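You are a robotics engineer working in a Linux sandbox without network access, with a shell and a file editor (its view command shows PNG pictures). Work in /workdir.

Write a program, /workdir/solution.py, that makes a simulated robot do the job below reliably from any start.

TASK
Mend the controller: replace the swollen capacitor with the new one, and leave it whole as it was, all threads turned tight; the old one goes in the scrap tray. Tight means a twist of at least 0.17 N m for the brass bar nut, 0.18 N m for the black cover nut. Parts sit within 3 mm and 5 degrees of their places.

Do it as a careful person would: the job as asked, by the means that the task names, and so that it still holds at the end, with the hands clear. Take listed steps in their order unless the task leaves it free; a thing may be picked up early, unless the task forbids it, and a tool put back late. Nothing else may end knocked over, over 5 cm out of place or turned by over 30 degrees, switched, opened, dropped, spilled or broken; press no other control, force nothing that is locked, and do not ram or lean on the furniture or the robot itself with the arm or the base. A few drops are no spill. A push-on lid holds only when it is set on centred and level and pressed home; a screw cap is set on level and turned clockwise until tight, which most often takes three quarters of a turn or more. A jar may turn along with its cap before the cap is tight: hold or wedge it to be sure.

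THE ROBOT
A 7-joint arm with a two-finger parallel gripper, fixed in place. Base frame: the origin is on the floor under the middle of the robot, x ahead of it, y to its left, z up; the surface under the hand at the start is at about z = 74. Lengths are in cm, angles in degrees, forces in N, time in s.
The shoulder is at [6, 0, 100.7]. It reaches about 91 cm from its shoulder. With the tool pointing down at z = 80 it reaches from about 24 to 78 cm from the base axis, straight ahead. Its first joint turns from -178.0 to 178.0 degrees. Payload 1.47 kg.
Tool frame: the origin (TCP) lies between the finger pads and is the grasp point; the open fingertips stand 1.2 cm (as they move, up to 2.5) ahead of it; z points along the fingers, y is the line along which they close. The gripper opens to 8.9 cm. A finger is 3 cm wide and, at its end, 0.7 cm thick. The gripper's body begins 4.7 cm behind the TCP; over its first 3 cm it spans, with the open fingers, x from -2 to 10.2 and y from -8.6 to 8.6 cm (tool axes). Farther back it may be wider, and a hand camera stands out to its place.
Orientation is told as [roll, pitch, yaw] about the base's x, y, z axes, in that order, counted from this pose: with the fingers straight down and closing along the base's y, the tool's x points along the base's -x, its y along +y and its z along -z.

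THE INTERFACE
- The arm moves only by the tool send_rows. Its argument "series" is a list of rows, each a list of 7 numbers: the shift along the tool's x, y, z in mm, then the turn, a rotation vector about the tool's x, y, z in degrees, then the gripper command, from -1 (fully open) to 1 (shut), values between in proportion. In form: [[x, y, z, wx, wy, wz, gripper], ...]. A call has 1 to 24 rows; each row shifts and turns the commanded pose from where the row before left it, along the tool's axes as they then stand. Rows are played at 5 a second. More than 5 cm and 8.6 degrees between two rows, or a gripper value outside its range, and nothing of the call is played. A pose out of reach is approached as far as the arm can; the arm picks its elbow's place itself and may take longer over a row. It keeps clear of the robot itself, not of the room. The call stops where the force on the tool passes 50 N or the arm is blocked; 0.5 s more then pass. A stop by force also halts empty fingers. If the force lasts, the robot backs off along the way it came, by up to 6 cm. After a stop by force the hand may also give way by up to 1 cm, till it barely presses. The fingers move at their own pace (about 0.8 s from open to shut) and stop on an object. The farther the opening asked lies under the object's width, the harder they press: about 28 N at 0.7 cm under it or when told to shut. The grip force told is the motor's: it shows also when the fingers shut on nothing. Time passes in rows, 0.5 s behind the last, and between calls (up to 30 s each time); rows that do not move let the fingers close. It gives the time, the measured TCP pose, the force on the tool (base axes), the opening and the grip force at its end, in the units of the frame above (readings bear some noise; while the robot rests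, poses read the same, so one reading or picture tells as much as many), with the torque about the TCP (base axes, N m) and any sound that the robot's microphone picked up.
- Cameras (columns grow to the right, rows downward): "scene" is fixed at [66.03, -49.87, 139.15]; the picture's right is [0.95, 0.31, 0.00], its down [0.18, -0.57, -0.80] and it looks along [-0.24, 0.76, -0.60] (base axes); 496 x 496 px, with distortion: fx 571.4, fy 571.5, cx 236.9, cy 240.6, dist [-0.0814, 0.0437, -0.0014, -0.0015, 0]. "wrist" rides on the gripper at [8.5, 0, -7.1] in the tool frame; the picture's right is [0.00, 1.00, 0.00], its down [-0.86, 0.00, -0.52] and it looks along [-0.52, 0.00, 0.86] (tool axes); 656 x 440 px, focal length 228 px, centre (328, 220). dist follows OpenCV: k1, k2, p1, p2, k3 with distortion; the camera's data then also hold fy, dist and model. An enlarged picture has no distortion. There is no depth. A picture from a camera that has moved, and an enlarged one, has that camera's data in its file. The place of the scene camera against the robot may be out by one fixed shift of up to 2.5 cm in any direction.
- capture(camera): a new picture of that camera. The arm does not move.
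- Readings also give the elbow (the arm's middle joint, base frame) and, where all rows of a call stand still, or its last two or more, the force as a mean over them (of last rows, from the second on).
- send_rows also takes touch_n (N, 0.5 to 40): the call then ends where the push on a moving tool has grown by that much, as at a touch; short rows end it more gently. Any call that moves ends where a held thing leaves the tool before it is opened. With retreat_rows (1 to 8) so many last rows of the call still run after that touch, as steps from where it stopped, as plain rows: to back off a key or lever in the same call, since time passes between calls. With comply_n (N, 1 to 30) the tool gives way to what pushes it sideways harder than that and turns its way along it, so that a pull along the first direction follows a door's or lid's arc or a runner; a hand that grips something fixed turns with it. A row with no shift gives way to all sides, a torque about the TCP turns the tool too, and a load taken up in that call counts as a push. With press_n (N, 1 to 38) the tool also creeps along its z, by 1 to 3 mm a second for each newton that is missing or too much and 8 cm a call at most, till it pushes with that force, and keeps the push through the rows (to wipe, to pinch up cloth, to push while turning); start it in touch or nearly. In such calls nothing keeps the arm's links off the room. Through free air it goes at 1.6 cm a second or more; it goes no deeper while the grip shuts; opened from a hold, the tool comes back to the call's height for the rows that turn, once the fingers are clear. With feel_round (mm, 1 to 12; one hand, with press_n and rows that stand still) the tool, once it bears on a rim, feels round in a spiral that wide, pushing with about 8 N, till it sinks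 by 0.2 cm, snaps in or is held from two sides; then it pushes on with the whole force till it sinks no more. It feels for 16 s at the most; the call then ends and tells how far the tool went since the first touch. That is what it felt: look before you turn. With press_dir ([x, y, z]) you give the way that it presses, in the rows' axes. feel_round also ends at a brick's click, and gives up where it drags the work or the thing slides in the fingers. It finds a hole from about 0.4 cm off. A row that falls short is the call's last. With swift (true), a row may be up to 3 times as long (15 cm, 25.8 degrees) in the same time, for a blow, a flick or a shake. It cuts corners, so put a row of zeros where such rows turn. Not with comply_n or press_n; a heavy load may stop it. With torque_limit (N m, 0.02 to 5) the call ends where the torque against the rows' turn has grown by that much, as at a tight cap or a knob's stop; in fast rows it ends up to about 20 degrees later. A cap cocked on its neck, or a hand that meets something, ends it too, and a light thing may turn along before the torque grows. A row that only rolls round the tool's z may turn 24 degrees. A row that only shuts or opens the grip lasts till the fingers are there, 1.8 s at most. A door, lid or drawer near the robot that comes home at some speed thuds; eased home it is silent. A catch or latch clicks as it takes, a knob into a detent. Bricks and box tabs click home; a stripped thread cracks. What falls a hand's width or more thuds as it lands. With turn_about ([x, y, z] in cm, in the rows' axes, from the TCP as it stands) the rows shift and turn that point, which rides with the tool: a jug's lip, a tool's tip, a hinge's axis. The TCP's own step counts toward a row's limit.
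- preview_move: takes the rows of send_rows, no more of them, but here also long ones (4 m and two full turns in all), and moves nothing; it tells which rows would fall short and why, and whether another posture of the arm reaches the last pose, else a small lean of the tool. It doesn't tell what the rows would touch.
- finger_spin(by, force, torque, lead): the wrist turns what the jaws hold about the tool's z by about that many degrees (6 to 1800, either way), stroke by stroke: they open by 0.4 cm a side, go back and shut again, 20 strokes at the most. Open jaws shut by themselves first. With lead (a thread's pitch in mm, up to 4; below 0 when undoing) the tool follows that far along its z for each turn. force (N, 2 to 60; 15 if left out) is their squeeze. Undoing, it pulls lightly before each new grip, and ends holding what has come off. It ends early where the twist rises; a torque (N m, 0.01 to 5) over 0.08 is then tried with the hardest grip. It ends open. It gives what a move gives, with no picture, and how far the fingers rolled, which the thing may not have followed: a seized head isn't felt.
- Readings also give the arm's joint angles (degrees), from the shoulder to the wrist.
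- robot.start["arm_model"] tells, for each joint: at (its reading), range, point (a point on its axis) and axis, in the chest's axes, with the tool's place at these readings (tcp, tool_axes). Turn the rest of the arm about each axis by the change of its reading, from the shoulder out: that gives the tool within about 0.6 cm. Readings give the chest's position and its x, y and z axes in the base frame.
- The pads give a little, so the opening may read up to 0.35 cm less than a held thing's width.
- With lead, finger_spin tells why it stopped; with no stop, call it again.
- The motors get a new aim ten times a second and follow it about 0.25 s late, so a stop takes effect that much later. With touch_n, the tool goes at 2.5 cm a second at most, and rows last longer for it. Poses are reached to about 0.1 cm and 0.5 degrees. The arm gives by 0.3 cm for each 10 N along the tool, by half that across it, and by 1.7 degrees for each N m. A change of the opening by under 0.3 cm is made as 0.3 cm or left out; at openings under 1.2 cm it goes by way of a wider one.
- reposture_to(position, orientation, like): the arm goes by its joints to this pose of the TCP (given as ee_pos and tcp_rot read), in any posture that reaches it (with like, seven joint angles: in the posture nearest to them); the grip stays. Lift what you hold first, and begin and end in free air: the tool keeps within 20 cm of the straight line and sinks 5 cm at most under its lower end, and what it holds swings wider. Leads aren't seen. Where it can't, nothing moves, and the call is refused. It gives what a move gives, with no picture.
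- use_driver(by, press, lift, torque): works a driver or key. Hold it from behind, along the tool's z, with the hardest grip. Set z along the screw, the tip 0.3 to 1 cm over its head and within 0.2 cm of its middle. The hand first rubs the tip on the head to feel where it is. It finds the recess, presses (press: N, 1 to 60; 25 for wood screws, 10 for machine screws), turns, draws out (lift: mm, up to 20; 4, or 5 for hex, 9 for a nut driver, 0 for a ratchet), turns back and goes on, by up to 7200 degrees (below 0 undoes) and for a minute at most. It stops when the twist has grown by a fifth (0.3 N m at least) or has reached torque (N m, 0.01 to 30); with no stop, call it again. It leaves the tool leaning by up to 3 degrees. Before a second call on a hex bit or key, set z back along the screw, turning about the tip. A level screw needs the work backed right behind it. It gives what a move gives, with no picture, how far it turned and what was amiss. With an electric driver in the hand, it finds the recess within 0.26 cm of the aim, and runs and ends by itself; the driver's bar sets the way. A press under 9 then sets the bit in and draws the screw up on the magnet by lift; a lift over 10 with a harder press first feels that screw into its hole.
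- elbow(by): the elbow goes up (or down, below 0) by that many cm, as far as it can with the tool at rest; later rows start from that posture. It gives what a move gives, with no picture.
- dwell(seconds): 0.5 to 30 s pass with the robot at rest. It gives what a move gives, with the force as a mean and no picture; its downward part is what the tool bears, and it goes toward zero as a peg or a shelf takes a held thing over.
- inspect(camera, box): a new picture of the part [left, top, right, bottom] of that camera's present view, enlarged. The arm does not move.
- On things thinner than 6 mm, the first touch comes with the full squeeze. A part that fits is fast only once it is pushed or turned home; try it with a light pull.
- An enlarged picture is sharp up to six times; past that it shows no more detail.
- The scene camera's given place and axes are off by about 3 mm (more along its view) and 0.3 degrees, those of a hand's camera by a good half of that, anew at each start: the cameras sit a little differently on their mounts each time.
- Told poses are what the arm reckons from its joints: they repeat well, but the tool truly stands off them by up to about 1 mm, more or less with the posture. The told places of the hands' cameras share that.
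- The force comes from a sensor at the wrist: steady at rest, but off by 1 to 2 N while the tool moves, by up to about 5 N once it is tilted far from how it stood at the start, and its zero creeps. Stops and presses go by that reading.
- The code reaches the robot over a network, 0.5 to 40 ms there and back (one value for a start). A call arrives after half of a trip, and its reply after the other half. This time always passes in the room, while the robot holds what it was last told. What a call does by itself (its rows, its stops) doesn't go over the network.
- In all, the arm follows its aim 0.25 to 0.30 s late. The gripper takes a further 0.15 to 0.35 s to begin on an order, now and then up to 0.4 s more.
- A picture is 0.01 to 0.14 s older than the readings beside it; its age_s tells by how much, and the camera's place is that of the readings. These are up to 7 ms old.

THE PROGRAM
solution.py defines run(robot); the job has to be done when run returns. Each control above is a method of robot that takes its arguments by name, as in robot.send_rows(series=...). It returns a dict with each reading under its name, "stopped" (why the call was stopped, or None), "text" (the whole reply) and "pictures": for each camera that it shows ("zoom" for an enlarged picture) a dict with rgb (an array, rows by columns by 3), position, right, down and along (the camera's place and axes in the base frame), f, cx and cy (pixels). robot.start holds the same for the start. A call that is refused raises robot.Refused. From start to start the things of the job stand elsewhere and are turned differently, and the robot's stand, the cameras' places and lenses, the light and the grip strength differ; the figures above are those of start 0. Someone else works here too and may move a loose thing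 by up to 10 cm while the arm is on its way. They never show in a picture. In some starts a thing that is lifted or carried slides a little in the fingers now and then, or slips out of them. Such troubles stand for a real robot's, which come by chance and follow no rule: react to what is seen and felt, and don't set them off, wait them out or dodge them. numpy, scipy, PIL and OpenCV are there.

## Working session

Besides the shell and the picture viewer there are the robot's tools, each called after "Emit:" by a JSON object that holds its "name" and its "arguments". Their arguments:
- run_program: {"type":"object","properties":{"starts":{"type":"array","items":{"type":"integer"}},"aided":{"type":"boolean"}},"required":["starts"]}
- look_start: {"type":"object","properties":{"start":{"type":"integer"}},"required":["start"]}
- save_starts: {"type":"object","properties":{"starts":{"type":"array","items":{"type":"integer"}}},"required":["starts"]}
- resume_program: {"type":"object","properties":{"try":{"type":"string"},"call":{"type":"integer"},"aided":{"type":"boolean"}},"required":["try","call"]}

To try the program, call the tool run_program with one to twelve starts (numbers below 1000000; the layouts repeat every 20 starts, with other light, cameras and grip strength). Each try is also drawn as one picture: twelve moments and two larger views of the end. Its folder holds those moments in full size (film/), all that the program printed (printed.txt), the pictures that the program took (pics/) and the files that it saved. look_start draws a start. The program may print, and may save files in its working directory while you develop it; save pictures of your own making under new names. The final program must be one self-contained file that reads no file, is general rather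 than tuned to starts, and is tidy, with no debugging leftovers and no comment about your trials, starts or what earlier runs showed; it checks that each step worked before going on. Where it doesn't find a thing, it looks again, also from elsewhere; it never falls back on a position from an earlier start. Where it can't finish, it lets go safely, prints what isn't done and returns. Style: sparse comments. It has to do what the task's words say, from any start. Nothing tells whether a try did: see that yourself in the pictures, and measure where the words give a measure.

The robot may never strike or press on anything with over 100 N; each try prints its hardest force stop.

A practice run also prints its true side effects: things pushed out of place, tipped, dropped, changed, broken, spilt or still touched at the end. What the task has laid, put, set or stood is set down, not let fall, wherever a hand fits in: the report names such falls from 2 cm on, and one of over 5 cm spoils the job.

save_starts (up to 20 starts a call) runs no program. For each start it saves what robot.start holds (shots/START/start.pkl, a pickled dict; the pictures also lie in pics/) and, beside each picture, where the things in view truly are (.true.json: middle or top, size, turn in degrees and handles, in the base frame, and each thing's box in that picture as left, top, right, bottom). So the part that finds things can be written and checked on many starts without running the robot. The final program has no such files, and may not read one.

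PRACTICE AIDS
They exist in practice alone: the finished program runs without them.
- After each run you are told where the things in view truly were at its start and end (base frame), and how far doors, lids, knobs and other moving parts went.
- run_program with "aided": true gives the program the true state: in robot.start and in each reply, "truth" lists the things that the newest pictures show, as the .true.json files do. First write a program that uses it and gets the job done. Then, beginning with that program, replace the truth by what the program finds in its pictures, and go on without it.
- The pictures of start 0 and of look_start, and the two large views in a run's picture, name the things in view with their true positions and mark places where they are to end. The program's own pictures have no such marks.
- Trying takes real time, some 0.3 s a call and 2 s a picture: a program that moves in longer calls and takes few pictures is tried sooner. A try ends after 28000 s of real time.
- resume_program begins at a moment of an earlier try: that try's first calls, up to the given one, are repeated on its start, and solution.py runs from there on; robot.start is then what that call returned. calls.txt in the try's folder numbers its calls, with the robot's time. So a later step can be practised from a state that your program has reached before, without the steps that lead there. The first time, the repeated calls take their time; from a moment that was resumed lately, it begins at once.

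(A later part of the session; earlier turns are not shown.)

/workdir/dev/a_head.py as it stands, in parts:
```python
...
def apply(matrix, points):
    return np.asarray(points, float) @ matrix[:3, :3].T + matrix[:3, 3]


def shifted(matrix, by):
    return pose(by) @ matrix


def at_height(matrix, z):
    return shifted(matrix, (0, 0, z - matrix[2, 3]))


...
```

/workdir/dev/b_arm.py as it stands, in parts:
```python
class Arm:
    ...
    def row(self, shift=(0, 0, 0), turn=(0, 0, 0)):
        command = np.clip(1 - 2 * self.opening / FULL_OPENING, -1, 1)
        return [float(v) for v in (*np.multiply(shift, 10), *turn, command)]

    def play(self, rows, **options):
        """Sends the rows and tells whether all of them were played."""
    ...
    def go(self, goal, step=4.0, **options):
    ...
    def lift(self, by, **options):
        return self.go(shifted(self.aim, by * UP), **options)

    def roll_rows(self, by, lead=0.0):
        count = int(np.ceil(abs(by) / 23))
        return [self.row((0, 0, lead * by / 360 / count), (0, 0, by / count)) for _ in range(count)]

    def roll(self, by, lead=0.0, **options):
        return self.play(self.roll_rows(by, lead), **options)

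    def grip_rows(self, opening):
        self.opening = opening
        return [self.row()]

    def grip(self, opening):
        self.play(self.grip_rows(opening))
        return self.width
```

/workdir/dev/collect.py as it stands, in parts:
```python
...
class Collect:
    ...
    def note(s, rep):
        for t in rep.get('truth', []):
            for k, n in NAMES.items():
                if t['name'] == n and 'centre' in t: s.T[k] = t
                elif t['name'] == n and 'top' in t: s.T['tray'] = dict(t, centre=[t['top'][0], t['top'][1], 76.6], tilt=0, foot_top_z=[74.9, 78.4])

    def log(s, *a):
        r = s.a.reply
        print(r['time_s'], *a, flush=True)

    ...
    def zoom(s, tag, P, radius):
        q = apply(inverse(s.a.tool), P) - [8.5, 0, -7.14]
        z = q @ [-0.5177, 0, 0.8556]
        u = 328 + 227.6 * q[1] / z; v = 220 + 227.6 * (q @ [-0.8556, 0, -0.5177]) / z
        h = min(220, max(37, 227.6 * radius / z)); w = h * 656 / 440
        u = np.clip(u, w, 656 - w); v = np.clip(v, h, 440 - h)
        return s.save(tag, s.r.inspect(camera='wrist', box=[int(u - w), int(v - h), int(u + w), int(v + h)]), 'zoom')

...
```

Emit:
{"name": "run_program", "arguments": {"starts": [15,1], "aided": true}}

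```text
start 15: the program ran to its end; ended at 594 s after 352 calls; force stops 0; side effects: cover knob is still touched; picture: runs/015_start15/film.png
truly, at the start (base frame, cm): new capacitor middle [68.3, 22.8, 77.5], turned 44.0 degrees; controller cover middle [49.0, 36.4, 81.1], turned -46.0 degrees; black cover nut middle [52.8, 32.4, 85.5], turned -46.0 degrees; scrap tray top [58.4, 11.4, 75.3], turned -46.0 degrees; scrap tray middle [58.4, 11.4, 76.6], turned -46.0 degrees
truly, at the end (base frame, cm): controller cover middle [49.1, 36.6, 81.1], turned -46.0 degrees; black cover nut middle [52.8, 32.6, 86.0], turned 117.0 degrees; swollen capacitor middle [58.6, 11.6, 77.6], turned 44.0 degrees; scrap tray top [58.4, 11.5, 75.3], turned -46.0 degrees; controller chassis middle [49.0, 36.6, 80.1], turned -46.0 degrees; blue kit board middle [46.1, 35.1, 76.0], turned -46.0 degrees; scrap tray middle [58.4, 11.5, 76.6], turned -46.0 degrees; controller leaflet middle [64.7, 57.8, 87.3], turned -43.0 degrees

304.3 grip 4.47 27.7
306.5 held old old_held [-1.1  0.   1.2] yaw 0 tilt 90 w 4.47
309.1 held old old_held2 [-1.2  0.1  1.2] yaw 0 tilt 90 w 4.47
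316.1 touch -0.01 [0.7, 0.5, 0.7] w 4.47
331.5 grip 4.47 27.5
333.7 held new new_held [-1.2  0.1  1.1] yaw 0 tilt 90 w 4.47
335.9 held new new_held2 [-1.3  0.   1.3] yaw 0 tilt 90 w 4.47
343.0 touch -0.04 [1.0, -0.8, 0.7] w 4.47
345.5 placed {'name': 'new capacitor', 'centre': [45.5, 38.1, 78.1], 'size': [4.5, 4.4, 10.2], 'yaw': 44.0, 'tilt': 90, 'foot_top_z': [75.8, 80.4]}
352.8 grip 1.2 27.8
355.0 held bar bar_held3 [-0.2  0.   2.1] yaw 90 tilt 0 w 1.2
358.0 held bar bar_held4 [-0.1 -0.1  2.1] yaw 90 tilt 0 w 1.2
362.6 touch -0.05 [0.6, 0.5, 1.2] w 1.2
364.9 placed {'name': 'red clamp bar', 'centre': [46.4, 37.1, 81.4], 'size': [2.2, 11.0, 2.0], 'yaw': -46.0, 'tilt': 0, 'foot_top_z': [80.4, 82.4]}
373.8 grip 2.4 28.3
376.0 held brass brass_held3 [-0.   0.1  2. ] yaw 74 tilt 1 w 2.4
377.9 held brass brass_held4 [0.1 0.  2. ] yaw 75 tilt 1 w 2.4
382.1 touch -0.1 [0.4, 0.3, 0.5] w 2.4
385.7 engaged True {'name': 'brass bar nut', 'centre': [43.4, 34.2, 82.3], 'size': [2.5, 2.5, 1.7], 'yaw': -103.0, 'tilt': 0, 'foot_top_z': [81.4, 83.1]}
525.1 24 [-0.02, 0.03, 0.0, 0.02, 0.28, 0.28] {'name': 'brass bar nut', 'centre': [43.3, 34.2, 81.7], 'size': [2.5, 2.5, 1.7], 'yaw': -33.0, 'tilt': 0, 'foot_top_z': [80.8, 82.5]} 83.66
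532.7 25 [0.24, 0.22, 0.06, 0.2, 0.03, 0.3] {'name': 'brass bar nut', 'centre': [43.3, 34.2, 81.7], 'size': [2.5, 2.5, 1.7], 'yaw': -33.0, 'tilt': 0, 'foot_top_z': [80.8, 82.5]} 83.66
540.3 26 [0.22, 0.2, 0.08, 0.23, 0.06, 0.29] {'name': 'brass bar nut', 'centre': [43.3, 34.2, 81.7], 'size': [2.5, 2.5, 1.7], 'yaw': -34.0, 'tilt': 0, 'foot_top_z': [80.8, 82.5]} 83.68
556.7 grip 1.4 28.0
558.9 held cover cover_held3 [-2.   0.   6.5] yaw 0 tilt 0 w 1.4
561.3 held cover cover_held4 [-2.   0.1  6.5] yaw 0 tilt 0 w 1.4
568.3 touch 0.06 [1.3, -0.8, -1.4] w 1.4
570.6 placed {'name': 'controller cover', 'centre': [48.9, 36.7, 81.1], 'size': [22.0, 16.0, 11.2], 'yaw': -46.0, 'tilt': 0, 'foot_top_z': [75.5, 86.7], 'handles': [[47.5, 38.2, 85.7]]}
579.6 grip 3.15 28.0
582.2 held black black_held3 [0.  0.  1.9] yaw 40 tilt 1 w 3.15
584.8 held black black_held4 [-0.   0.1  1.8] yaw 40 tilt 1 w 3.15
588.4 touch 0.08 [1.7, -1.9, 1.5] w 3.12
593.8 engaged False {'name': 'black cover nut', 'centre': [52.8, 32.6, 86.0], 'size': [3.2, 3.2, 2.0], 'yaw': 117.0, 'tilt': 0, 'foot_top_z': [85.0, 87.0]}
593.8 TROUBLE engage

start 1: the program ran to its end; ended at 393 s after 207 calls; force stops 0; side effects: bar nut is still touched; picture: runs/015_start1/film.png
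truly, at the start (base frame, cm): new capacitor middle [59.6, 29.4, 77.5], turned 51.0 degrees; controller cover middle [38.8, 40.4, 81.1], turned -39.0 degrees; black cover nut middle [43.1, 36.9, 85.5], turned -39.0 degrees; scrap tray top [51.3, 16.8, 75.3], turned -39.0 degrees; blue kit board middle [36.1, 38.7, 76.0], turned -39.0 degrees
truly, at the end (base frame, cm): new capacitor middle [35.2, 41.4, 78.1], turned 51.0 degrees; red clamp bar middle [36.1, 40.6, 81.4], turned -39.0 degrees; controller cover middle [19.0, 56.6, 80.5], turned -39.0 degrees; brass bar nut middle [33.5, 37.3, 82.3], turned -96.0 degrees; black cover nut middle [15.3, 42.9, 75.9], turned 2.0 degrees; swollen capacitor middle [51.4, 16.7, 77.6], turned 51.0 degrees; scrap tray top [51.3, 16.8, 75.3], turned -39.0 degrees; blue kit board middle [36.1, 38.7, 76.0], turned -39.0 degrees; controller chassis middle [38.8, 40.3, 80.1], turned -39.0 degrees; scrap tray middle [51.3, 16.8, 76.6], turned -39.0 degrees; controller leaflet middle [55.4, 62.5, 87.3], turned -40.0 degrees
6.7 cal [34.8, 5.4, 21.6, 105.5, -2.0, 69.5, 95.9]
10.0 cal [27.6, -1.8, 23.0, 118.3, 0.8, 63.5, -0.7]
14.3 cal [27.2, 5.6, 18.8, 105.2, -1.9, 69.6, -94.4]
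22.9 grip 3.2 27.7
91.2 off after 2240
92.0 held black black_held [-0.1  0.   2. ] yaw 41 tilt 0 w 3.12
96.5 held black black_held2 [-0.  0.  2.] yaw 41 tilt 0 w 3.12
100.9 touch 0.12 [0.0, 0.0, 1.0] w 3.12
114.1 grip 1.4 28.3
116.3 held cover cover_held [-2.1  0.1  6.2] yaw 0 tilt 0 w 1.4
118.5 held cover cover_held2 [-2.   0.   6.2] yaw 0 tilt 0 w 1.4
125.6 touch -0.13 [0.0, 0.1, -2.7] w 1.4
140.2 grip 2.44 28.1
266.3 off after 2184
267.1 held brass brass_held [0.  0.1 2.2] yaw 74 tilt 0 w 2.44
270.0 held brass brass_held2 [-0.   0.   2.6] yaw 75 tilt 0 w 2.4
276.6 touch 0.49 [0.2, 0.3, 0.7] w 2.4
288.3 grip 1.2 28.1
290.1 held bar bar_held [-0.  -0.   2.2] yaw 90 tilt 0 w 1.2
293.0 held bar bar_held2 [-0.   0.   2.5] yaw 90 tilt 0 w 1.2
299.3 touch 0.38 [1.0, 0.8, 0.3] w 1.2
311.9 grip 4.48 27.5
314.1 held old old_held [-1.1  0.1  1.1] yaw 0 tilt 90 w 4.48
316.6 held old old_held2 [-1.1  0.   1.2] yaw 0 tilt 90 w 4.48
323.7 touch -0.05 [0.8, 0.7, -0.1] w 4.48
338.9 grip 4.48 27.7
341.1 held new new_held [-1.   0.   1.2] yaw 0 tilt 90 w 4.48
343.3 held new new_held2 [-1.1  0.   1.2] yaw 0 tilt 90 w 4.48
350.5 touch 0.0 [0.2, -0.3, 1.0] w 4.48
352.9 placed {'name': 'new capacitor', 'centre': [35.2, 41.4, 78.1], 'size': [4.5, 4.4, 10.2], 'yaw': 51.0, 'tilt': 90, 'foot_top_z': [75.9, 80.3]}
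360.4 grip 1.2 28.0
362.6 held bar bar_held3 [0.1 0.1 2.1] yaw 90 tilt 0 w 1.2
365.6 held bar bar_held4 [0.1 0.  2.2] yaw 90 tilt 0 w 1.2
370.2 touch -0.05 [0.6, 0.1, 1.0] w 1.2
372.6 placed {'name': 'red clamp bar', 'centre': [36.1, 40.6, 81.4], 'size': [2.2, 11.0, 2.0], 'yaw': -39.0, 'tilt': 0, 'foot_top_z': [80.4, 82.4]}
381.7 grip 2.4 27.6
383.9 held brass brass_held3 [0.  0.  2.1] yaw 75 tilt 1 w 2.4
385.8 held brass brass_held4 [ 0.1 -0.   2.4] yaw 75 tilt 0 w 2.4
389.3 touch 0.41 [-1.1, -2.8, 2.1] w 2.4
392.8 engaged False {'name': 'brass bar nut', 'centre': [33.5, 37.3, 82.3], 'size': [2.5, 2.5, 1.7], 'yaw': -96.0, 'tilt': 0, 'foot_top_z': [81.4, 83.1]}
392.8 TROUBLE engage
```

```bash
cd /workdir; head -22 runs/015_start15/printed.txt; ls runs/015_start1
```

```text
6.8 cal [-75.5, -53.8, 85.4, 91.1, 53.6, 93.2, 57.0]
10.1 cal [-68.3, -38.0, 90.6, 106.6, 39.3, 76.4, -32.2]
14.2 cal [-92.1, -28.8, 112.4, 92.1, 27.1, 77.6, -117.1]
23.1 grip 3.2 28.2
90.7 off after 2240
91.5 held black black_held [0.  0.  2.2] yaw 39 tilt 3 w 3.15
95.1 held black black_held2 [0.1 0.  2.2] yaw 39 tilt 3 w 3.15
99.2 touch 0.3 [0.2, 0.1, 0.2] w 3.15
111.3 grip 1.4 28.0
113.4 held cover cover_held [-2.   0.1  6.2] yaw 0 tilt 0 w 1.4
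115.7 held cover cover_held2 [-2.1 -0.   6.3] yaw 0 tilt 0 w 1.4
122.8 touch -0.08 [0.4, 0.0, -2.2] w 1.4
137.2 grip 2.45 27.9
257.2 off after 2184
258.0 held brass brass_held [ 0.1 -0.   2.1] yaw 73 tilt 0 w 2.45
260.8 held brass brass_held2 [0.1 0.  2.1] yaw 73 tilt 0 w 2.45
267.9 touch 0.01 [0.4, 0.1, 1.0] w 2.45
280.6 grip 1.2 27.6
282.5 held bar bar_held [ 0.  -0.   2.1] yaw 90 tilt 1 w 1.2
285.4 held bar bar_held2 [-0.1  0.   2.2] yaw 90 tilt 0 w 1.2
292.0 touch 0.04 [-0.8, -0.6, 2.9] w 1.2
304.3 grip 4.47 27.7
001_start_scene.pkl
002_start_wrist.pkl
003_cal0.pkl
004_cal1.pkl
005_cal2.pkl
006_black_on.pkl
007_black_held.pkl
008_black_held2.pkl
009_black_parked.pkl
010_cover_on.pkl
011_cover_held.pkl
012_cover_held2.pkl
013_cover_parked.pkl
014_open_D.pkl
015_open_90.pkl
016_brass_on.pkl
017_brass_held.pkl
018_brass_held2.pkl
019_brass_parked.pkl
020_bar_on.pkl
021_bar_held.pkl
022_bar_held2.pkl
023_bar_parked.pkl
024_old_on.pkl
025_old_held.pkl
026_tray_over.pkl
027_old_held2.pkl
028_tray_after.pkl
029_empty_D.pkl
030_new_on.pkl
031_new_held.pkl
032_new_held2.pkl
033_new_over.pkl
034_new_in.pkl
035_bar_again.pkl
036_bar_held3.pkl
037_bar_held4.pkl
038_bar_over.pkl
039_bar_in.pkl
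040_brass_again.pkl
041_brass_held3.pkl
042_brass_held4.pkl
043_not_engaged.pkl
calls.txt
film
film.png
pics
printed.txt
solution.py
```

```bash
cd /workdir; tail -12 runs/015_start1/calls.txt | tr '\n' ';'; echo; tail -10 runs/015_start15/calls.txt | tr '\n' ';'; cat dev/a_head.py dev/b_arm.py dev/collect.py > solution.py; cat >> solution.py <<'EOF'
def run(robot):
    c = Collect(robot); a = c.a
    c.zoom('x', apply(a.tool, (0, 0, 2)), 3)
    def st(tag):
        c.note(a.reply); t = c.T['brass']; c.log(tag, a.tool[:3, 3], a.reply['force'], a.reply['ft_torque'], t['centre'], t['yaw'], t['tilt'], t['foot_top_z'], (a.reply['stopped'] or '')[:20])
    st('start')
    for n in range(6):
        a.play(a.grip_rows(3.1) + a.roll_rows(-84)); st('open')
        a.grip(0); st('shut')
        a.play(a.roll_rows(84), press_n=4); st('turned'); a.aim[2, 3] = a.tool[2, 3]
        z = a.aim.copy()
        free = a.lift(0.4, step=0.1, touch_n=4); st('pull'); a.go(z)
EOF
```

```text
196 380.5 s send_rows;197 381.7 s send_rows;198 383.9 s send_rows;199 383.9 s inspect;200 385.8 s send_rows;201 385.8 s inspect;202 388.0 s send_rows;203 389.3 s send_rows;204 390.7 s send_rows;205 391.9 s send_rows;206 392.8 s send_rows;207 392.8 s capture;
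343 582.2 s send_rows;344 582.2 s inspect;345 584.8 s send_rows;346 584.8 s inspect;347 586.8 s send_rows;348 588.4 s send_rows;349 591.8 s send_rows;350 593.0 s send_rows;351 593.8 s send_rows;352 593.8 s capture;
```

Emit:
{"name": "resume_program", "arguments": {"try": "015_start1", "call": 206, "aided": true}}

```text
start 1: the program ran to its end; ended at 437 s after 31 calls; force stops 0; side effects: bar nut is still touched; picture: runs/016_start1/film.png
truly, at the start (base frame, cm): new capacitor middle [59.6, 29.4, 77.5], turned 51.0 degrees; controller cover middle [38.8, 40.4, 81.1], turned -39.0 degrees; black cover nut middle [43.1, 36.9, 85.5], turned -39.0 degrees; scrap tray top [51.3, 16.8, 75.3], turned -39.0 degrees; blue kit board middle [36.1, 38.7, 76.0], turned -39.0 degrees
truly, at the end (base frame, cm): new capacitor middle [35.2, 41.4, 78.1], turned 51.0 degrees; red clamp bar middle [36.2, 40.6, 81.4], turned -39.0 degrees; controller cover middle [19.0, 56.6, 80.5], turned -39.0 degrees; brass bar nut middle [33.5, 37.3, 82.1], turned 119.0 degrees; black cover nut middle [15.3, 42.9, 75.9], turned 2.0 degrees; swollen capacitor middle [51.4, 16.7, 77.6], turned 51.0 degrees; scrap tray top [51.3, 16.8, 75.3], turned -39.0 degrees; blue kit board middle [36.2, 38.7, 76.0], turned -39.0 degrees; controller chassis middle [38.8, 40.4, 80.1], turned -39.0 degrees; scrap tray middle [51.3, 16.8, 76.6], turned -39.0 degrees; controller leaflet middle [55.4, 62.5, 87.3], turned -40.0 degrees
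 [33.51 37.27 84.87] [-2.1, -2.7, 3.2] [-0.01, 0.27, 0.02] [33.5, 37.3, 82.2] -180.0 0 [81.4, 83.1] 
399.5 pull [33.51 37.26 84.87] [0.4, -0.4, 0.3] [0.06, 0.19, 0.02] [33.5, 37.3, 82.2] 180.0 0 [81.4, 83.1] stopped in row 5: th
402.3 open [33.55 37.29 84.88] [0.4, 1.0, 0.5] [-0.1, 0.08, 0.01] [33.5, 37.3, 82.2] 180.0 0 [81.4, 83.1] 
403.7 shut [33.5  37.34 84.85] [-1.5, -0.2, 0.5] [-0.04, 0.23, 0.02] [33.5, 37.3, 82.2] 180.0 0 [81.4, 83.1] 
405.2 turned [33.57 37.28 84.82] [-1.9, -1.7, 4.7] [-0.12, 0.2, 0.04] [33.5, 37.3, 82.2] 96.0 0 [81.4, 83.1] 
406.9 pull [33.57 37.28 84.83] [0.7, 0.4, 0.5] [-0.03, 0.21, 0.0] [33.5, 37.3, 82.2] 96.0 0 [81.4, 83.1] stopped in row 5: th
409.7 open [33.58 37.37 84.83] [0.8, 0.5, 0.4] [-0.05, 0.13, 0.01] [33.5, 37.3, 82.2] 96.0 0 [81.4, 83.1] 
410.9 shut [33.49 37.36 84.83] [-1.5, -0.1, 1.3] [-0.03, 0.25, 0.03] [33.5, 37.3, 82.2] 96.0 0 [81.4, 83.1] 
412.3 turned [33.59 37.3  84.82] [-1.1, -1.0, 4.9] [-0.08, 0.18, 0.03] [33.5, 37.3, 82.2] 11.0 0 [81.3, 83.0] 
414.1 pull [33.6  37.29 84.82] [0.5, 0.2, 0.5] [-0.02, 0.14, -0.02] [33.5, 37.3, 82.2] 11.0 0 [81.3, 83.0] stopped in row 5: th
416.9 open [33.54 37.36 84.84] [0.9, 0.5, 0.5] [-0.05, 0.15, 0.01] [33.5, 37.3, 82.2] 11.0 0 [81.3, 83.0] 
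418.1 shut [33.5  37.36 84.84] [-0.7, 0.4, 0.7] [-0.05, 0.17, 0.02] [33.5, 37.3, 82.2] 11.0 0 [81.3, 83.0] 
419.6 turned [33.59 37.29 84.8 ] [-1.0, -1.6, 5.1] [-0.03, 0.22, 0.03] [33.5, 37.3, 82.2] -73.0 0 [81.3, 83.0] 
421.4 pull [33.59 37.29 84.8 ] [0.6, 0.4, 0.3] [-0.03, 0.16, -0.01] [33.5, 37.3, 82.2] -73.0 0 [81.3, 83.0] stopped in row 5: th
424.2 open [33.51 37.32 84.79] [0.9, 0.6, 0.4] [-0.06, 0.14, 0.0] [33.5, 37.3, 82.2] -73.0 0 [81.3, 83.0] 
425.4 shut [33.5  37.32 84.81] [0.3, 0.3, 0.4] [-0.03, 0.16, 0.01] [33.5, 37.3, 82.2] -73.0 0 [81.3, 83.0] 
426.9 turned [33.55 37.29 84.78] [0.1, 0.0, 3.0] [-0.1, 0.19, 0.02] [33.5, 37.3, 82.1] -157.0 0 [81.3, 83.0] 
428.5 pull [33.55 37.29 84.78] [0.3, 0.4, 0.6] [-0.03, 0.1, -0.02] [33.5, 37.3, 82.1] -157.0 0 [81.3, 83.0] stopped in row 5: th
431.3 open [33.53 37.33 84.82] [1.0, 0.5, 0.4] [-0.05, 0.17, 0.0] [33.5, 37.3, 82.1] -157.0 0 [81.3, 83.0] 
432.7 shut [33.51 37.34 84.83] [0.1, 0.4, 0.5] [-0.02, 0.16, 0.01] [33.5, 37.3, 82.1] -157.0 0 [81.3, 83.0] 
434.1 turned [33.56 37.28 84.77] [0.2, 0.2, 2.5] [-0.09, 0.18, 0.01] [33.5, 37.3, 82.1] 119.0 0 [81.3, 83.0] 
435.8 pull [33.56 37.28 84.77] [1.1, 0.6, 0.3] [-0.1, 0.19, 0.0] [33.5, 37.3, 82.1] 119.0 0 [81.3, 83.0] stopped in row 5: th
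```

```bash
cd /workdir; cat dev/a_head.py dev/b_arm.py dev/collect.py > solution.py; cat >> solution.py <<'EOF'
def run(robot):
    c = Collect(robot); a = c.a
    c.zoom('x', apply(a.tool, (0, 0, 2)), 6)
    def st(tag):
        c.note(a.reply); t = c.T['brass']; c.log(tag, a.tool[:3, 3], a.reply['force'], t['centre'], t['tilt'], t['foot_top_z'], c.T['chassis']['centre'], (a.reply['stopped'] or '')[:20])
    st('start')
    home = at_height(a.aim, 85.5)
    a.go(home)
    for dx, dy in [(0, 0), (.1, 0), (-.1, 0), (0, .1), (0, -.1), (.2, 0), (-.2, 0), (0, .2), (0, -.2), (.3, 0), (-.3, 0), (0, .3), (0, -.3)]:
        a.go(shifted(home, (dx, dy, 0)))
        a.lift(-1.5, step=0.15, touch_n=2.5); st(f'{dx} {dy} touch')
        a.play([a.row()] * 3, press_n=5); st('      press')
        a.go(shifted(home, (dx, dy, 0)))
    a.go(shifted(home, (0.3, 0, 0)))
    a.lift(-1.5, step=0.15, touch_n=2.5); st('touch')
    a.play([a.row()] * 3, press_n=5, feel_round=4); st('feel'); print(a.reply['text'][-400:])
EOF
```

```text
(no output)
```

Emit:
{"name": "resume_program", "arguments": {"try": "015_start1", "call": 201, "aided": true}}

```text
start 1: the program ran to its end; ended at 459 s after 57 calls; force stops 0; side effects: bar nut is still touched; picture: runs/017_start1/film.png
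truly, at the start (base frame, cm): new capacitor middle [59.6, 29.4, 77.5], turned 51.0 degrees; controller cover middle [38.8, 40.4, 81.1], turned -39.0 degrees; black cover nut middle [43.1, 36.9, 85.5], turned -39.0 degrees; scrap tray top [51.3, 16.8, 75.3], turned -39.0 degrees; blue kit board middle [36.1, 38.7, 76.0], turned -39.0 degrees
truly, at the end (base frame, cm): new capacitor middle [35.3, 41.2, 78.1], turned 52.0 degrees; red clamp bar middle [36.3, 40.5, 81.4], turned -39.0 degrees; controller cover middle [19.0, 56.6, 80.5], turned -39.0 degrees; brass bar nut middle [33.6, 37.1, 82.3], turned -10.0 degrees; black cover nut middle [15.3, 42.9, 75.9], turned 2.0 degrees; swollen capacitor middle [51.4, 16.7, 77.6], turned 51.0 degrees; scrap tray top [51.3, 16.8, 75.3], turned -39.0 degrees; blue kit board middle [36.1, 38.7, 76.0], turned -39.0 degrees; controller chassis middle [38.9, 40.2, 80.1], turned -38.0 degrees; scrap tray middle [51.3, 16.8, 76.6], turned -39.0 degrees; controller leaflet middle [55.4, 62.5, 87.3], turned -40.0 degrees
.36 85.2 ] [0.5, 0.3, 0.6] [33.7, 37.1, 82.3] 0 [81.4, 83.1] [38.9, 40.3, 80.1] stopped in row 3: th
411.9       press [33.69 37.37 85.2 ] [-2.7, 0.0, 5.6] [33.7, 37.1, 82.3] 0 [81.4, 83.1] [39.0, 40.3, 80.1] 
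414.6 -0.2 0 touch [33.58 37.3  85.34] [3.0, 1.7, 0.3] [33.6, 37.1, 82.3] 1 [81.4, 83.2] [38.9, 40.3, 80.1] stopped in row 3: th
415.8       press [33.57 37.33 85.32] [3.2, -0.4, 6.0] [33.6, 37.1, 82.3] 0 [81.4, 83.1] [38.9, 40.3, 80.1] 
418.5 0 0.2 touch [33.61 37.38 85.31] [2.0, -1.7, 1.2] [33.6, 37.2, 82.3] 0 [81.4, 83.1] [38.9, 40.3, 80.1] stopped in row 3: th
419.7       press [33.61 37.38 85.31] [2.7, -4.2, 5.5] [33.6, 37.2, 82.3] 0 [81.4, 83.1] [38.9, 40.3, 80.1] 
422.4 0 -0.2 touch [33.59 37.29 85.35] [3.9, 2.3, -0.2] [33.6, 37.1, 82.3] 0 [81.4, 83.1] [38.9, 40.3, 80.1] stopped in row 3: th
423.6       press [33.58 37.29 85.33] [2.2, 1.5, 5.5] [33.6, 37.1, 82.3] 0 [81.4, 83.1] [38.9, 40.3, 80.1] 
426.3 0.3 0 touch [33.69 37.31 85.34] [-1.7, 0.7, 1.6] [33.7, 37.1, 82.3] 1 [81.4, 83.2] [38.9, 40.3, 80.1] stopped in row 3: th
427.5       press [33.7  37.32 85.33] [-2.9, -0.4, 5.7] [33.7, 37.1, 82.3] 1 [81.4, 83.2] [38.9, 40.3, 80.1] 
430.3 -0.3 0 touch [33.57 37.29 85.31] [3.0, 1.9, -0.1] [33.6, 37.1, 82.3] 0 [81.4, 83.1] [38.9, 40.3, 80.1] stopped in row 3: th
431.5       press [33.56 37.32 85.31] [3.6, 0.7, 7.5] [33.6, 37.1, 82.3] 0 [81.4, 83.1] [38.9, 40.3, 80.1] 
434.3 0 0.3 touch [33.56 37.35 85.32] [3.3, -0.9, 1.1] [33.6, 37.2, 82.3] 0 [81.4, 83.1] [38.9, 40.3, 80.1] stopped in row 3: th
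435.5       press [33.6  37.37 85.32] [2.8, -3.8, 5.7] [33.6, 37.2, 82.3] 0 [81.4, 83.1] [38.9, 40.3, 80.1] 
438.3 0 -0.3 touch [33.54 37.27 85.33] [3.3, 2.8, 0.2] [33.6, 37.1, 82.3] 0 [81.5, 83.2] [38.9, 40.3, 80.1] stopped in row 3: th
439.5       press [33.53 37.27 85.31] [3.8, 1.7, 7.4] [33.6, 37.1, 82.3] 0 [81.4, 83.1] [38.9, 40.3, 80.1] 
442.2 touch [33.58 37.26 85.31] [1.0, 2.6, 0.6] [33.6, 37.1, 82.3] 0 [81.4, 83.1] [38.9, 40.3, 80.1] stopped in row 3: th
459.4 feel [33.5  37.27 85.31] [4.5, 4.2, 1.8] [33.6, 37.1, 82.3] 1 [81.4, 83.2] [38.9, 40.2, 80.1] 
 [1.02, 0.66, 4.79]
ft_torque: [0.08, 0.05, 0.02]
grip_width: 2.44
finger_force: 28.5
joint angles: [-4.7, 15.1, 60.1, 127.5, -19.7, 46.1, -24.8]
elbow: [16.49, 3.7, 128.3]
joints allow a turn about the tool's z of: [210.0, -180.0]
the tool went since the first touch: [-0.09, 0.0, 0.0]
chest position: [0.01, 0.01, 100.7]
chest axes: [[1.0, 0.0, -0.0001], [0.0, 1.0, -0.0001], [0.0001, 0.0001, 1.0]]
```

```bash
cd /workdir; head -14 runs/017_start1/printed.txt; head -4 runs/016_start1/printed.txt
```

```text
385.8 start [33.59 37.3  89.  ] [0.9, 0.2, 0.1] [33.6, 37.4, 86.6] 0 [85.8, 87.5] [38.8, 40.4, 80.1] 
389.4 0 0 touch [33.51 37.29 84.72] [1.2, 0.6, 0.1] [33.5, 37.3, 82.3] 0 [81.4, 83.1] [38.8, 40.4, 80.1] stopped in row 7: th
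390.6       press [33.51 37.29 84.71] [-0.4, -1.5, 5.6] [33.5, 37.3, 82.3] 0 [81.4, 83.1] [38.8, 40.4, 80.1] 
393.9 0.1 0 touch [33.56 37.26 84.81] [1.1, 0.8, 0.9] [33.6, 37.2, 82.3] 0 [81.4, 83.1] [38.9, 40.3, 80.1] stopped in row 5: th
395.1       press [33.57 37.27 84.81] [-1.8, -1.6, 4.1] [33.6, 37.2, 82.3] 0 [81.4, 83.1] [38.9, 40.3, 80.1] 
398.2 -0.1 0 touch [33.58 37.25 84.9 ] [2.2, -0.9, -2.0] [33.6, 37.2, 82.3] 0 [81.4, 83.1] [38.9, 40.3, 80.1] stopped in row 5: th
399.4       press [33.58 37.26 84.9 ] [0.6, -5.8, 9.6] [33.6, 37.2, 82.3] 0 [81.4, 83.1] [38.9, 40.3, 80.1] 
402.4 0 0.1 touch [33.58 37.35 85.02] [0.7, 0.6, 0.4] [33.6, 37.2, 82.3] 0 [81.4, 83.1] [38.9, 40.3, 80.1] stopped in row 4: th
403.6       press [33.58 37.36 85.02] [-0.6, -1.3, 5.2] [33.6, 37.2, 82.3] 0 [81.4, 83.1] [38.9, 40.3, 80.1] 
406.6 0 -0.1 touch [33.6  37.23 85.05] [0.7, 0.4, 0.6] [33.6, 37.1, 82.3] 1 [81.4, 83.2] [38.9, 40.3, 80.1] stopped in row 4: th
407.8       press [33.57 37.24 85.04] [1.2, -0.2, 4.4] [33.6, 37.2, 82.3] 1 [81.4, 83.2] [38.9, 40.3, 80.1] 
410.7 0.2 0 touch [33.68 37.36 85.2 ] [0.5, 0.3, 0.6] [33.7, 37.1, 82.3] 0 [81.4, 83.1] [38.9, 40.3, 80.1] stopped in row 3: th
411.9       press [33.69 37.37 85.2 ] [-2.7, 0.0, 5.6] [33.7, 37.1, 82.3] 0 [81.4, 83.1] [39.0, 40.3, 80.1] 
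414.6 -0.2 0 touch [33.58 37.3  85.34] [3.0, 1.7, 0.3] [33.6, 37.1, 82.3] 1 [81.4, 83.2] [38.9, 40.3, 80.1] stopped in row 3: th
392.8 start [33.4  37.25 84.78] [-2.3, -1.8, 0.1] [0.01, 0.25, 0.01] [33.5, 37.3, 82.3] -96.0 0 [81.4, 83.1] 
395.3 open [33.56 37.31 84.87] [0.9, 0.7, 0.2] [-0.09, 0.13, 0.0] [33.5, 37.3, 82.3] -96.0 0 [81.4, 83.1] 
396.5 shut [33.48 37.29 84.89] [-1.3, -0.8, 0.0] [-0.06, 0.22, 0.02] [33.5, 37.3, 82.3] -96.0 0 [81.4, 83.1] 
397.9 turned [33.51 37.27 84.87] [-2.1, -2.7, 3.2] [-0.01, 0.27, 0.02] [33.5, 37.3, 82.2] -180.0 0 [81.4, 83.1] 
```

```bash
cd /workdir; cat dev/a_head.py dev/b_arm.py dev/collect.py > solution.py; cat >> solution.py <<'EOF'
def run(robot):
    c = Collect(robot); a = c.a
    c.zoom('x', apply(a.tool, (0, 0, 2)), 6)
    def st(tag):
        c.note(a.reply); t = c.T['brass']; c.log(tag, a.tool[:3, 3], a.reply.get('mean force', a.reply['force']), t['centre'], t['tilt'], t['foot_top_z'][0], c.T['chassis']['centre'][:2], (a.reply['stopped'] or '')[:17])
    home = at_height(a.aim, 85.7)
    a.go(home); a.roll(40); home = a.aim.copy()
    for dx, dy in [(0, 0), (.12, 0), (-.12, 0), (-.2, 0), (0.2, 0), (-.3, 0), (0.3, 0)]:
        a.go(shifted(home, (dx, dy, 0))); st(f'{dx} {dy} over')
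        a.lift(-1.7, step=0.15, touch_n=2.5); st('      touch')
        a.play([a.row()] * 3, press_n=4); st('      press'); a.aim[2, 3] = a.tool[2, 3]
        z = a.aim.copy()
        free = a.play([a.row((0, 0, -0.1))] * 3 + [a.row()] * 3, touch_n=5); st('      pull')
        if not free or a.reply['force'][2] < -2:
            a.go(z); a.roll(-40); free = a.lift(0.6, step=0.1, touch_n=4); st('      undone')
            if not free: break
        a.lift(0.5)
EOF
```

```text
(no output)
```

Emit:
{"name": "resume_program", "arguments": {"try": "015_start1", "call": 201, "aided": true}}

```text
start 1: the program ran to its end; ended at 403 s after 15 calls; force stops 0; side effects: bar nut is still touched; picture: runs/018_start1/film.png
truly, at the start (base frame, cm): new capacitor middle [59.6, 29.4, 77.5], turned 51.0 degrees; controller cover middle [38.8, 40.4, 81.1], turned -39.0 degrees; black cover nut middle [43.1, 36.9, 85.5], turned -39.0 degrees; scrap tray top [51.3, 16.8, 75.3], turned -39.0 degrees; blue kit board middle [36.1, 38.7, 76.0], turned -39.0 degrees
truly, at the end (base frame, cm): new capacitor middle [35.2, 41.3, 78.1], turned 52.0 degrees; red clamp bar middle [36.2, 40.6, 81.4], turned -39.0 degrees; controller cover middle [19.0, 56.6, 80.5], turned -39.0 degrees; brass bar nut middle [33.6, 37.3, 82.3], turned -42.0 degrees; black cover nut middle [15.3, 42.9, 75.9], turned 2.0 degrees; swollen capacitor middle [51.4, 16.7, 77.6], turned 51.0 degrees; scrap tray top [51.3, 16.8, 75.3], turned -39.0 degrees; blue kit board middle [36.1, 38.7, 76.0], turned -39.0 degrees; controller chassis middle [38.8, 40.3, 80.1], turned -39.0 degrees; scrap tray middle [51.3, 16.8, 76.6], turned -39.0 degrees; controller leaflet middle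 [55.4, 62.5, 87.3], turned -40.0 degrees
388.5 0 0 over [33.56 37.28 85.71] [0.93, 0.52, -0.06] [33.6, 37.4, 83.4] 0 82.5 [38.8, 40.4] 
390.7       touch [33.52 37.26 84.75] [1.4, 0.2, 0.4] [33.5, 37.3, 82.3] 0 81.4 [38.8, 40.4] stopped in row 8:
391.9       press [33.52 37.27 84.75] [-1.26, -2.05, 4.75] [33.5, 37.3, 82.3] 0 81.4 [38.8, 40.4] 
393.7       pull [33.53 37.27 84.75] [-1.03, -0.07, -1.63] [33.5, 37.3, 82.3] 0 81.4 [38.8, 40.4] 
395.3 0.12 0 over [33.67 37.32 85.67] [0.7, 0.6, -0.3] [33.7, 37.3, 83.2] 0 82.4 [38.8, 40.3] 
397.3       touch [33.54 37.23 84.86] [-0.5, -1.3, 1.8] [33.6, 37.3, 82.3] 0 81.4 [38.8, 40.3] stopped in row 7:
398.5       press [33.55 37.24 84.86] [-2.62, -2.6, 3.88] [33.6, 37.3, 82.3] 0 81.4 [38.8, 40.3] 
400.2       pull [33.54 37.25 84.87] [-1.88, -0.37, -3.12] [33.6, 37.3, 82.3] 0 81.4 [38.8, 40.3] stopped in row 6:
403.3       undone [33.53 37.26 84.88] [0.7, 0.5, -0.3] [33.6, 37.3, 82.3] 0 81.4 [38.8, 40.3] stopped in row 4:
```

```bash
cd /workdir; head -20 runs/018_start1/printed.txt
```

```text
388.5 0 0 over [33.56 37.28 85.71] [0.93, 0.52, -0.06] [33.6, 37.4, 83.4] 0 82.5 [38.8, 40.4] 
390.7       touch [33.52 37.26 84.75] [1.4, 0.2, 0.4] [33.5, 37.3, 82.3] 0 81.4 [38.8, 40.4] stopped in row 8:
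391.9       press [33.52 37.27 84.75] [-1.26, -2.05, 4.75] [33.5, 37.3, 82.3] 0 81.4 [38.8, 40.4] 
393.7       pull [33.53 37.27 84.75] [-1.03, -0.07, -1.63] [33.5, 37.3, 82.3] 0 81.4 [38.8, 40.4] 
395.3 0.12 0 over [33.67 37.32 85.67] [0.7, 0.6, -0.3] [33.7, 37.3, 83.2] 0 82.4 [38.8, 40.3] 
397.3       touch [33.54 37.23 84.86] [-0.5, -1.3, 1.8] [33.6, 37.3, 82.3] 0 81.4 [38.8, 40.3] stopped in row 7:
398.5       press [33.55 37.24 84.86] [-2.62, -2.6, 3.88] [33.6, 37.3, 82.3] 0 81.4 [38.8, 40.3] 
400.2       pull [33.54 37.25 84.87] [-1.88, -0.37, -3.12] [33.6, 37.3, 82.3] 0 81.4 [38.8, 40.3] stopped in row 6:
403.3       undone [33.53 37.26 84.88] [0.7, 0.5, -0.3] [33.6, 37.3, 82.3] 0 81.4 [38.8, 40.3] stopped in row 4:
```

```bash
cd /workdir; grep -n "377.9\|382.1" runs/015_start15/calls.txt; cat dev/a_head.py dev/b_arm.py dev/collect.py > solution.py; cat >> solution.py <<'EOF'
def run(robot):
    c = Collect(robot); a = c.a
    c.zoom('x', apply(a.tool, (0, 0, 2)), 8)
    def st(tag):
        c.note(a.reply); t = c.T['black']; c.log(tag, a.tool[:3, 3], a.reply.get('mean force', a.reply['force']), t['centre'], t['tilt'], t['foot_top_z'][0], c.T['cover']['centre'][:2], (a.reply['stopped'] or '')[:17])
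    home = at_height(a.aim, 88.7)
    for dx, dy in [(0, 0), (.2, 0), (-.2, 0), (0, 0.2), (0, -0.2), (-.3, 0), (0.3, 0), (0, 0.4)]:
        a.go(shifted(home, (dx, dy, 0))); st(f'{dx} {dy} over')
        a.lift(-1.7, step=0.15, touch_n=2.5); st('      touch')
        a.play([a.row()] * 3, press_n=4); st('      press'); a.aim[2, 3] = a.tool[2, 3]
        if abs(dy) > 0.35:
            a.play([a.row()] * 3, press_n=5, feel_round=5); st('      feel'); print(a.reply['text'][-300:])
        free = a.play([a.row((0, 0, -0.1))] * 9, touch_n=10); st('      pull')
        if not free: break
EOF
```

```text
200:200 377.9 s send_rows
201:201 377.9 s inspect
203:203 382.1 s send_rows
```

Emit:
{"name": "resume_program", "arguments": {"try": "015_start15", "call": 346, "aided": true}}

```text
start 15: the program ran to its end; ended at 637 s after 34 calls; force stops 0; side effects: cover knob is still touched; picture: runs/019_start15/film.png
truly, at the start (base frame, cm): new capacitor middle [68.3, 22.8, 77.5], turned 44.0 degrees; controller cover middle [49.0, 36.4, 81.1], turned -46.0 degrees; black cover nut middle [52.8, 32.4, 85.5], turned -46.0 degrees; scrap tray top [58.4, 11.4, 75.3], turned -46.0 degrees; scrap tray middle [58.4, 11.4, 76.6], turned -46.0 degrees
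truly, at the end (base frame, cm): controller cover middle [49.0, 36.7, 81.1], turned -46.0 degrees; black cover nut middle [52.7, 33.7, 86.7], turned 39.0 degrees; swollen capacitor middle [58.7, 11.6, 77.6], turned 44.0 degrees; scrap tray top [58.4, 11.5, 75.3], turned -46.0 degrees; controller chassis middle [49.0, 36.6, 80.1], turned -46.0 degrees; blue kit board middle [46.1, 35.1, 76.0], turned -46.0 degrees; scrap tray middle [58.4, 11.5, 76.6], turned -46.0 degrees; controller leaflet middle [64.7, 57.8, 87.3], turned -43.0 degrees
6.7] 
602.5       pull [52.47 32.78 88.99] [0.9, -0.5, 0.5] [52.5, 32.8, 87.1] 0 86.1 [49.0, 36.7] 
603.3 0 0.2 over [52.75 32.89 88.54] [1.2, -0.3, 0.4] [52.8, 33.0, 86.6] 0 85.6 [49.0, 36.7] 
604.8       touch [52.74 32.94 88.27] [1.0, -0.4, 1.2] [52.8, 33.0, 86.3] 0 85.3 [49.0, 36.7] stopped in row 5:
605.9       press [52.76 32.95 88.27] [0.16, -0.69, 3.42] [52.8, 33.0, 86.3] 0 85.3 [49.0, 36.7] 
608.3       pull [52.73 32.94 88.94] [1.1, 0.0, 0.7] [52.8, 33.0, 87.0] 0 86.0 [49.0, 36.7] 
609.1 0 -0.2 over [52.79 32.54 88.59] [1.1, 0.1, 0.7] [52.8, 32.6, 86.7] 0 85.7 [49.0, 36.7] 
610.7       touch [52.74 32.55 88.  ] [1.0, -0.1, 1.2] [52.8, 32.6, 86.1] 0 85.1 [49.0, 36.7] stopped in row 6:
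611.9       press [52.74 32.55 88.  ] [-0.1, -0.57, 3.48] [52.8, 32.6, 86.1] 0 85.1 [49.0, 36.7] 
614.3       pull [52.75 32.53 88.72] [1.2, -0.3, 0.4] [52.8, 32.6, 86.8] 0 85.8 [49.0, 36.7] 
615.0 -0.3 0 over [52.46 32.72 88.59] [1.3, -0.5, 0.7] [52.5, 32.8, 86.7] 0 85.7 [49.0, 36.7] 
616.5       touch [52.45 32.74 88.29] [0.8, -0.2, 1.0] [52.5, 32.8, 86.3] 0 85.3 [49.0, 36.7] stopped in row 5:
617.7       press [52.47 32.76 88.29] [0.14, -0.5, 3.36] [52.5, 32.8, 86.3] 0 85.3 [49.0, 36.7] 
620.1       pull [52.43 32.7  88.96] [1.0, 0.0, 0.5] [52.5, 32.8, 87.0] 0 86.0 [49.0, 36.7] 
620.9 0.3 0 over [53.01 32.75 88.54] [1.1, -0.3, 0.4] [53.0, 32.8, 86.6] 0 85.6 [49.0, 36.7] 
622.4       touch [52.98 32.79 88.27] [1.0, -0.2, 1.1] [53.0, 32.8, 86.3] 0 85.3 [49.0, 36.7] stopped in row 5:
623.5       press [53.   32.8  88.27] [0.1, -0.46, 3.41] [53.0, 32.9, 86.3] 0 85.3 [49.0, 36.7] 
625.9       pull [53.04 32.71 89.01] [0.9, -0.2, 0.5] [53.1, 32.8, 87.1] 0 86.1 [49.0, 36.7] 
626.7 0 0.4 over [52.75 33.16 88.56] [0.8, -0.1, 0.7] [52.8, 33.2, 86.6] 0 85.6 [49.0, 36.7] 
628.1       touch [52.73 33.17 88.27] [0.9, -0.2, 1.2] [52.8, 33.2, 86.3] 0 85.3 [49.0, 36.7] stopped in row 5:
629.3       press [52.75 33.17 88.27] [0.24, -0.47, 3.56] [52.8, 33.3, 86.3] 0 85.3 [49.0, 36.7] 
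634.7       feel [52.59 33.64 87.66] [0.53, -0.5, 5.0] [52.6, 33.7, 85.7] 0 84.7 [49.0, 36.7] stopped in row 3:
e tool's z of: [350.0, -20.0]
the tool went since the first touch: [-0.13, 0.48, -0.6]
chest position: [0.01, 0.01, 100.67]
chest axes: [[1.0, 0.0, 0.0], [0.0, 1.0, 0.0], [0.0, 0.0, 1.0]]
stopped in row 3: it sank and bears again, or is held from two sides; the commanded pose is now the measured one
637.1       pull [52.7  33.64 88.59] [0.7, -0.1, 0.2] [52.7, 33.7, 86.7] 0 85.7 [49.0, 36.7]
```

```bash
cd /workdir; head -16 runs/019_start15/printed.txt
```

```text
585.7 0 0 over [52.79 32.7  88.81] [0.7, -0.1, 0.7] [52.9, 32.8, 86.9] 1 85.9 [48.9, 36.7] 
587.4       touch [52.78 32.59 88.03] [0.2, -3.6, 0.0] [52.8, 32.7, 86.1] 0 85.1 [49.0, 36.7] stopped in row 6:
588.6       press [52.77 32.59 88.02] [0.14, -3.65, 3.25] [52.8, 32.7, 86.1] 0 85.1 [49.0, 36.7] 
591.0       pull [52.73 32.71 88.69] [0.6, -0.2, 0.2] [52.7, 32.8, 86.8] 0 85.8 [49.0, 36.7] 
591.8 0.2 0 over [52.91 32.79 88.59] [0.7, 0.2, 0.6] [52.9, 32.9, 86.7] 0 85.7 [49.0, 36.7] 
593.2       touch [52.93 32.8  88.27] [0.7, 0.0, 1.5] [53.0, 32.9, 86.3] 0 85.3 [49.0, 36.7] stopped in row 5:
594.4       press [52.96 32.81 88.27] [0.0, 0.1, 3.5] [53.0, 32.9, 86.3] 0 85.3 [49.0, 36.7] 
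596.8       pull [52.95 32.78 89.  ] [1.0, 0.0, 0.5] [53.0, 32.8, 87.1] 0 86.1 [49.0, 36.7] 
597.5 -0.2 0 over [52.5  32.73 88.56] [1.0, -0.1, 0.6] [52.5, 32.8, 86.6] 0 85.6 [49.0, 36.7] 
599.0       touch [52.53 32.77 88.28] [0.9, -0.3, 1.2] [52.5, 32.9, 86.3] 0 85.3 [49.0, 36.7] stopped in row 5:
600.2       press [52.55 32.79 88.28] [0.15, -0.44, 3.49] [52.6, 32.9, 86.3] 0 85.3 [49.0, 36.7] 
602.5       pull [52.47 32.78 88.99] [0.9, -0.5, 0.5] [52.5, 32.8, 87.1] 0 86.1 [49.0, 36.7] 
603.3 0 0.2 over [52.75 32.89 88.54] [1.2, -0.3, 0.4] [52.8, 33.0, 86.6] 0 85.6 [49.0, 36.7] 
604.8       touch [52.74 32.94 88.27] [1.0, -0.4, 1.2] [52.8, 33.0, 86.3] 0 85.3 [49.0, 36.7] stopped in row 5:
605.9       press [52.76 32.95 88.27] [0.16, -0.69, 3.42] [52.8, 33.0, 86.3] 0 85.3 [49.0, 36.7] 
608.3       pull [52.73 32.94 88.94] [1.1, 0.0, 0.7] [52.8, 33.0, 87.0] 0 86.0 [49.0, 36.7] 
```

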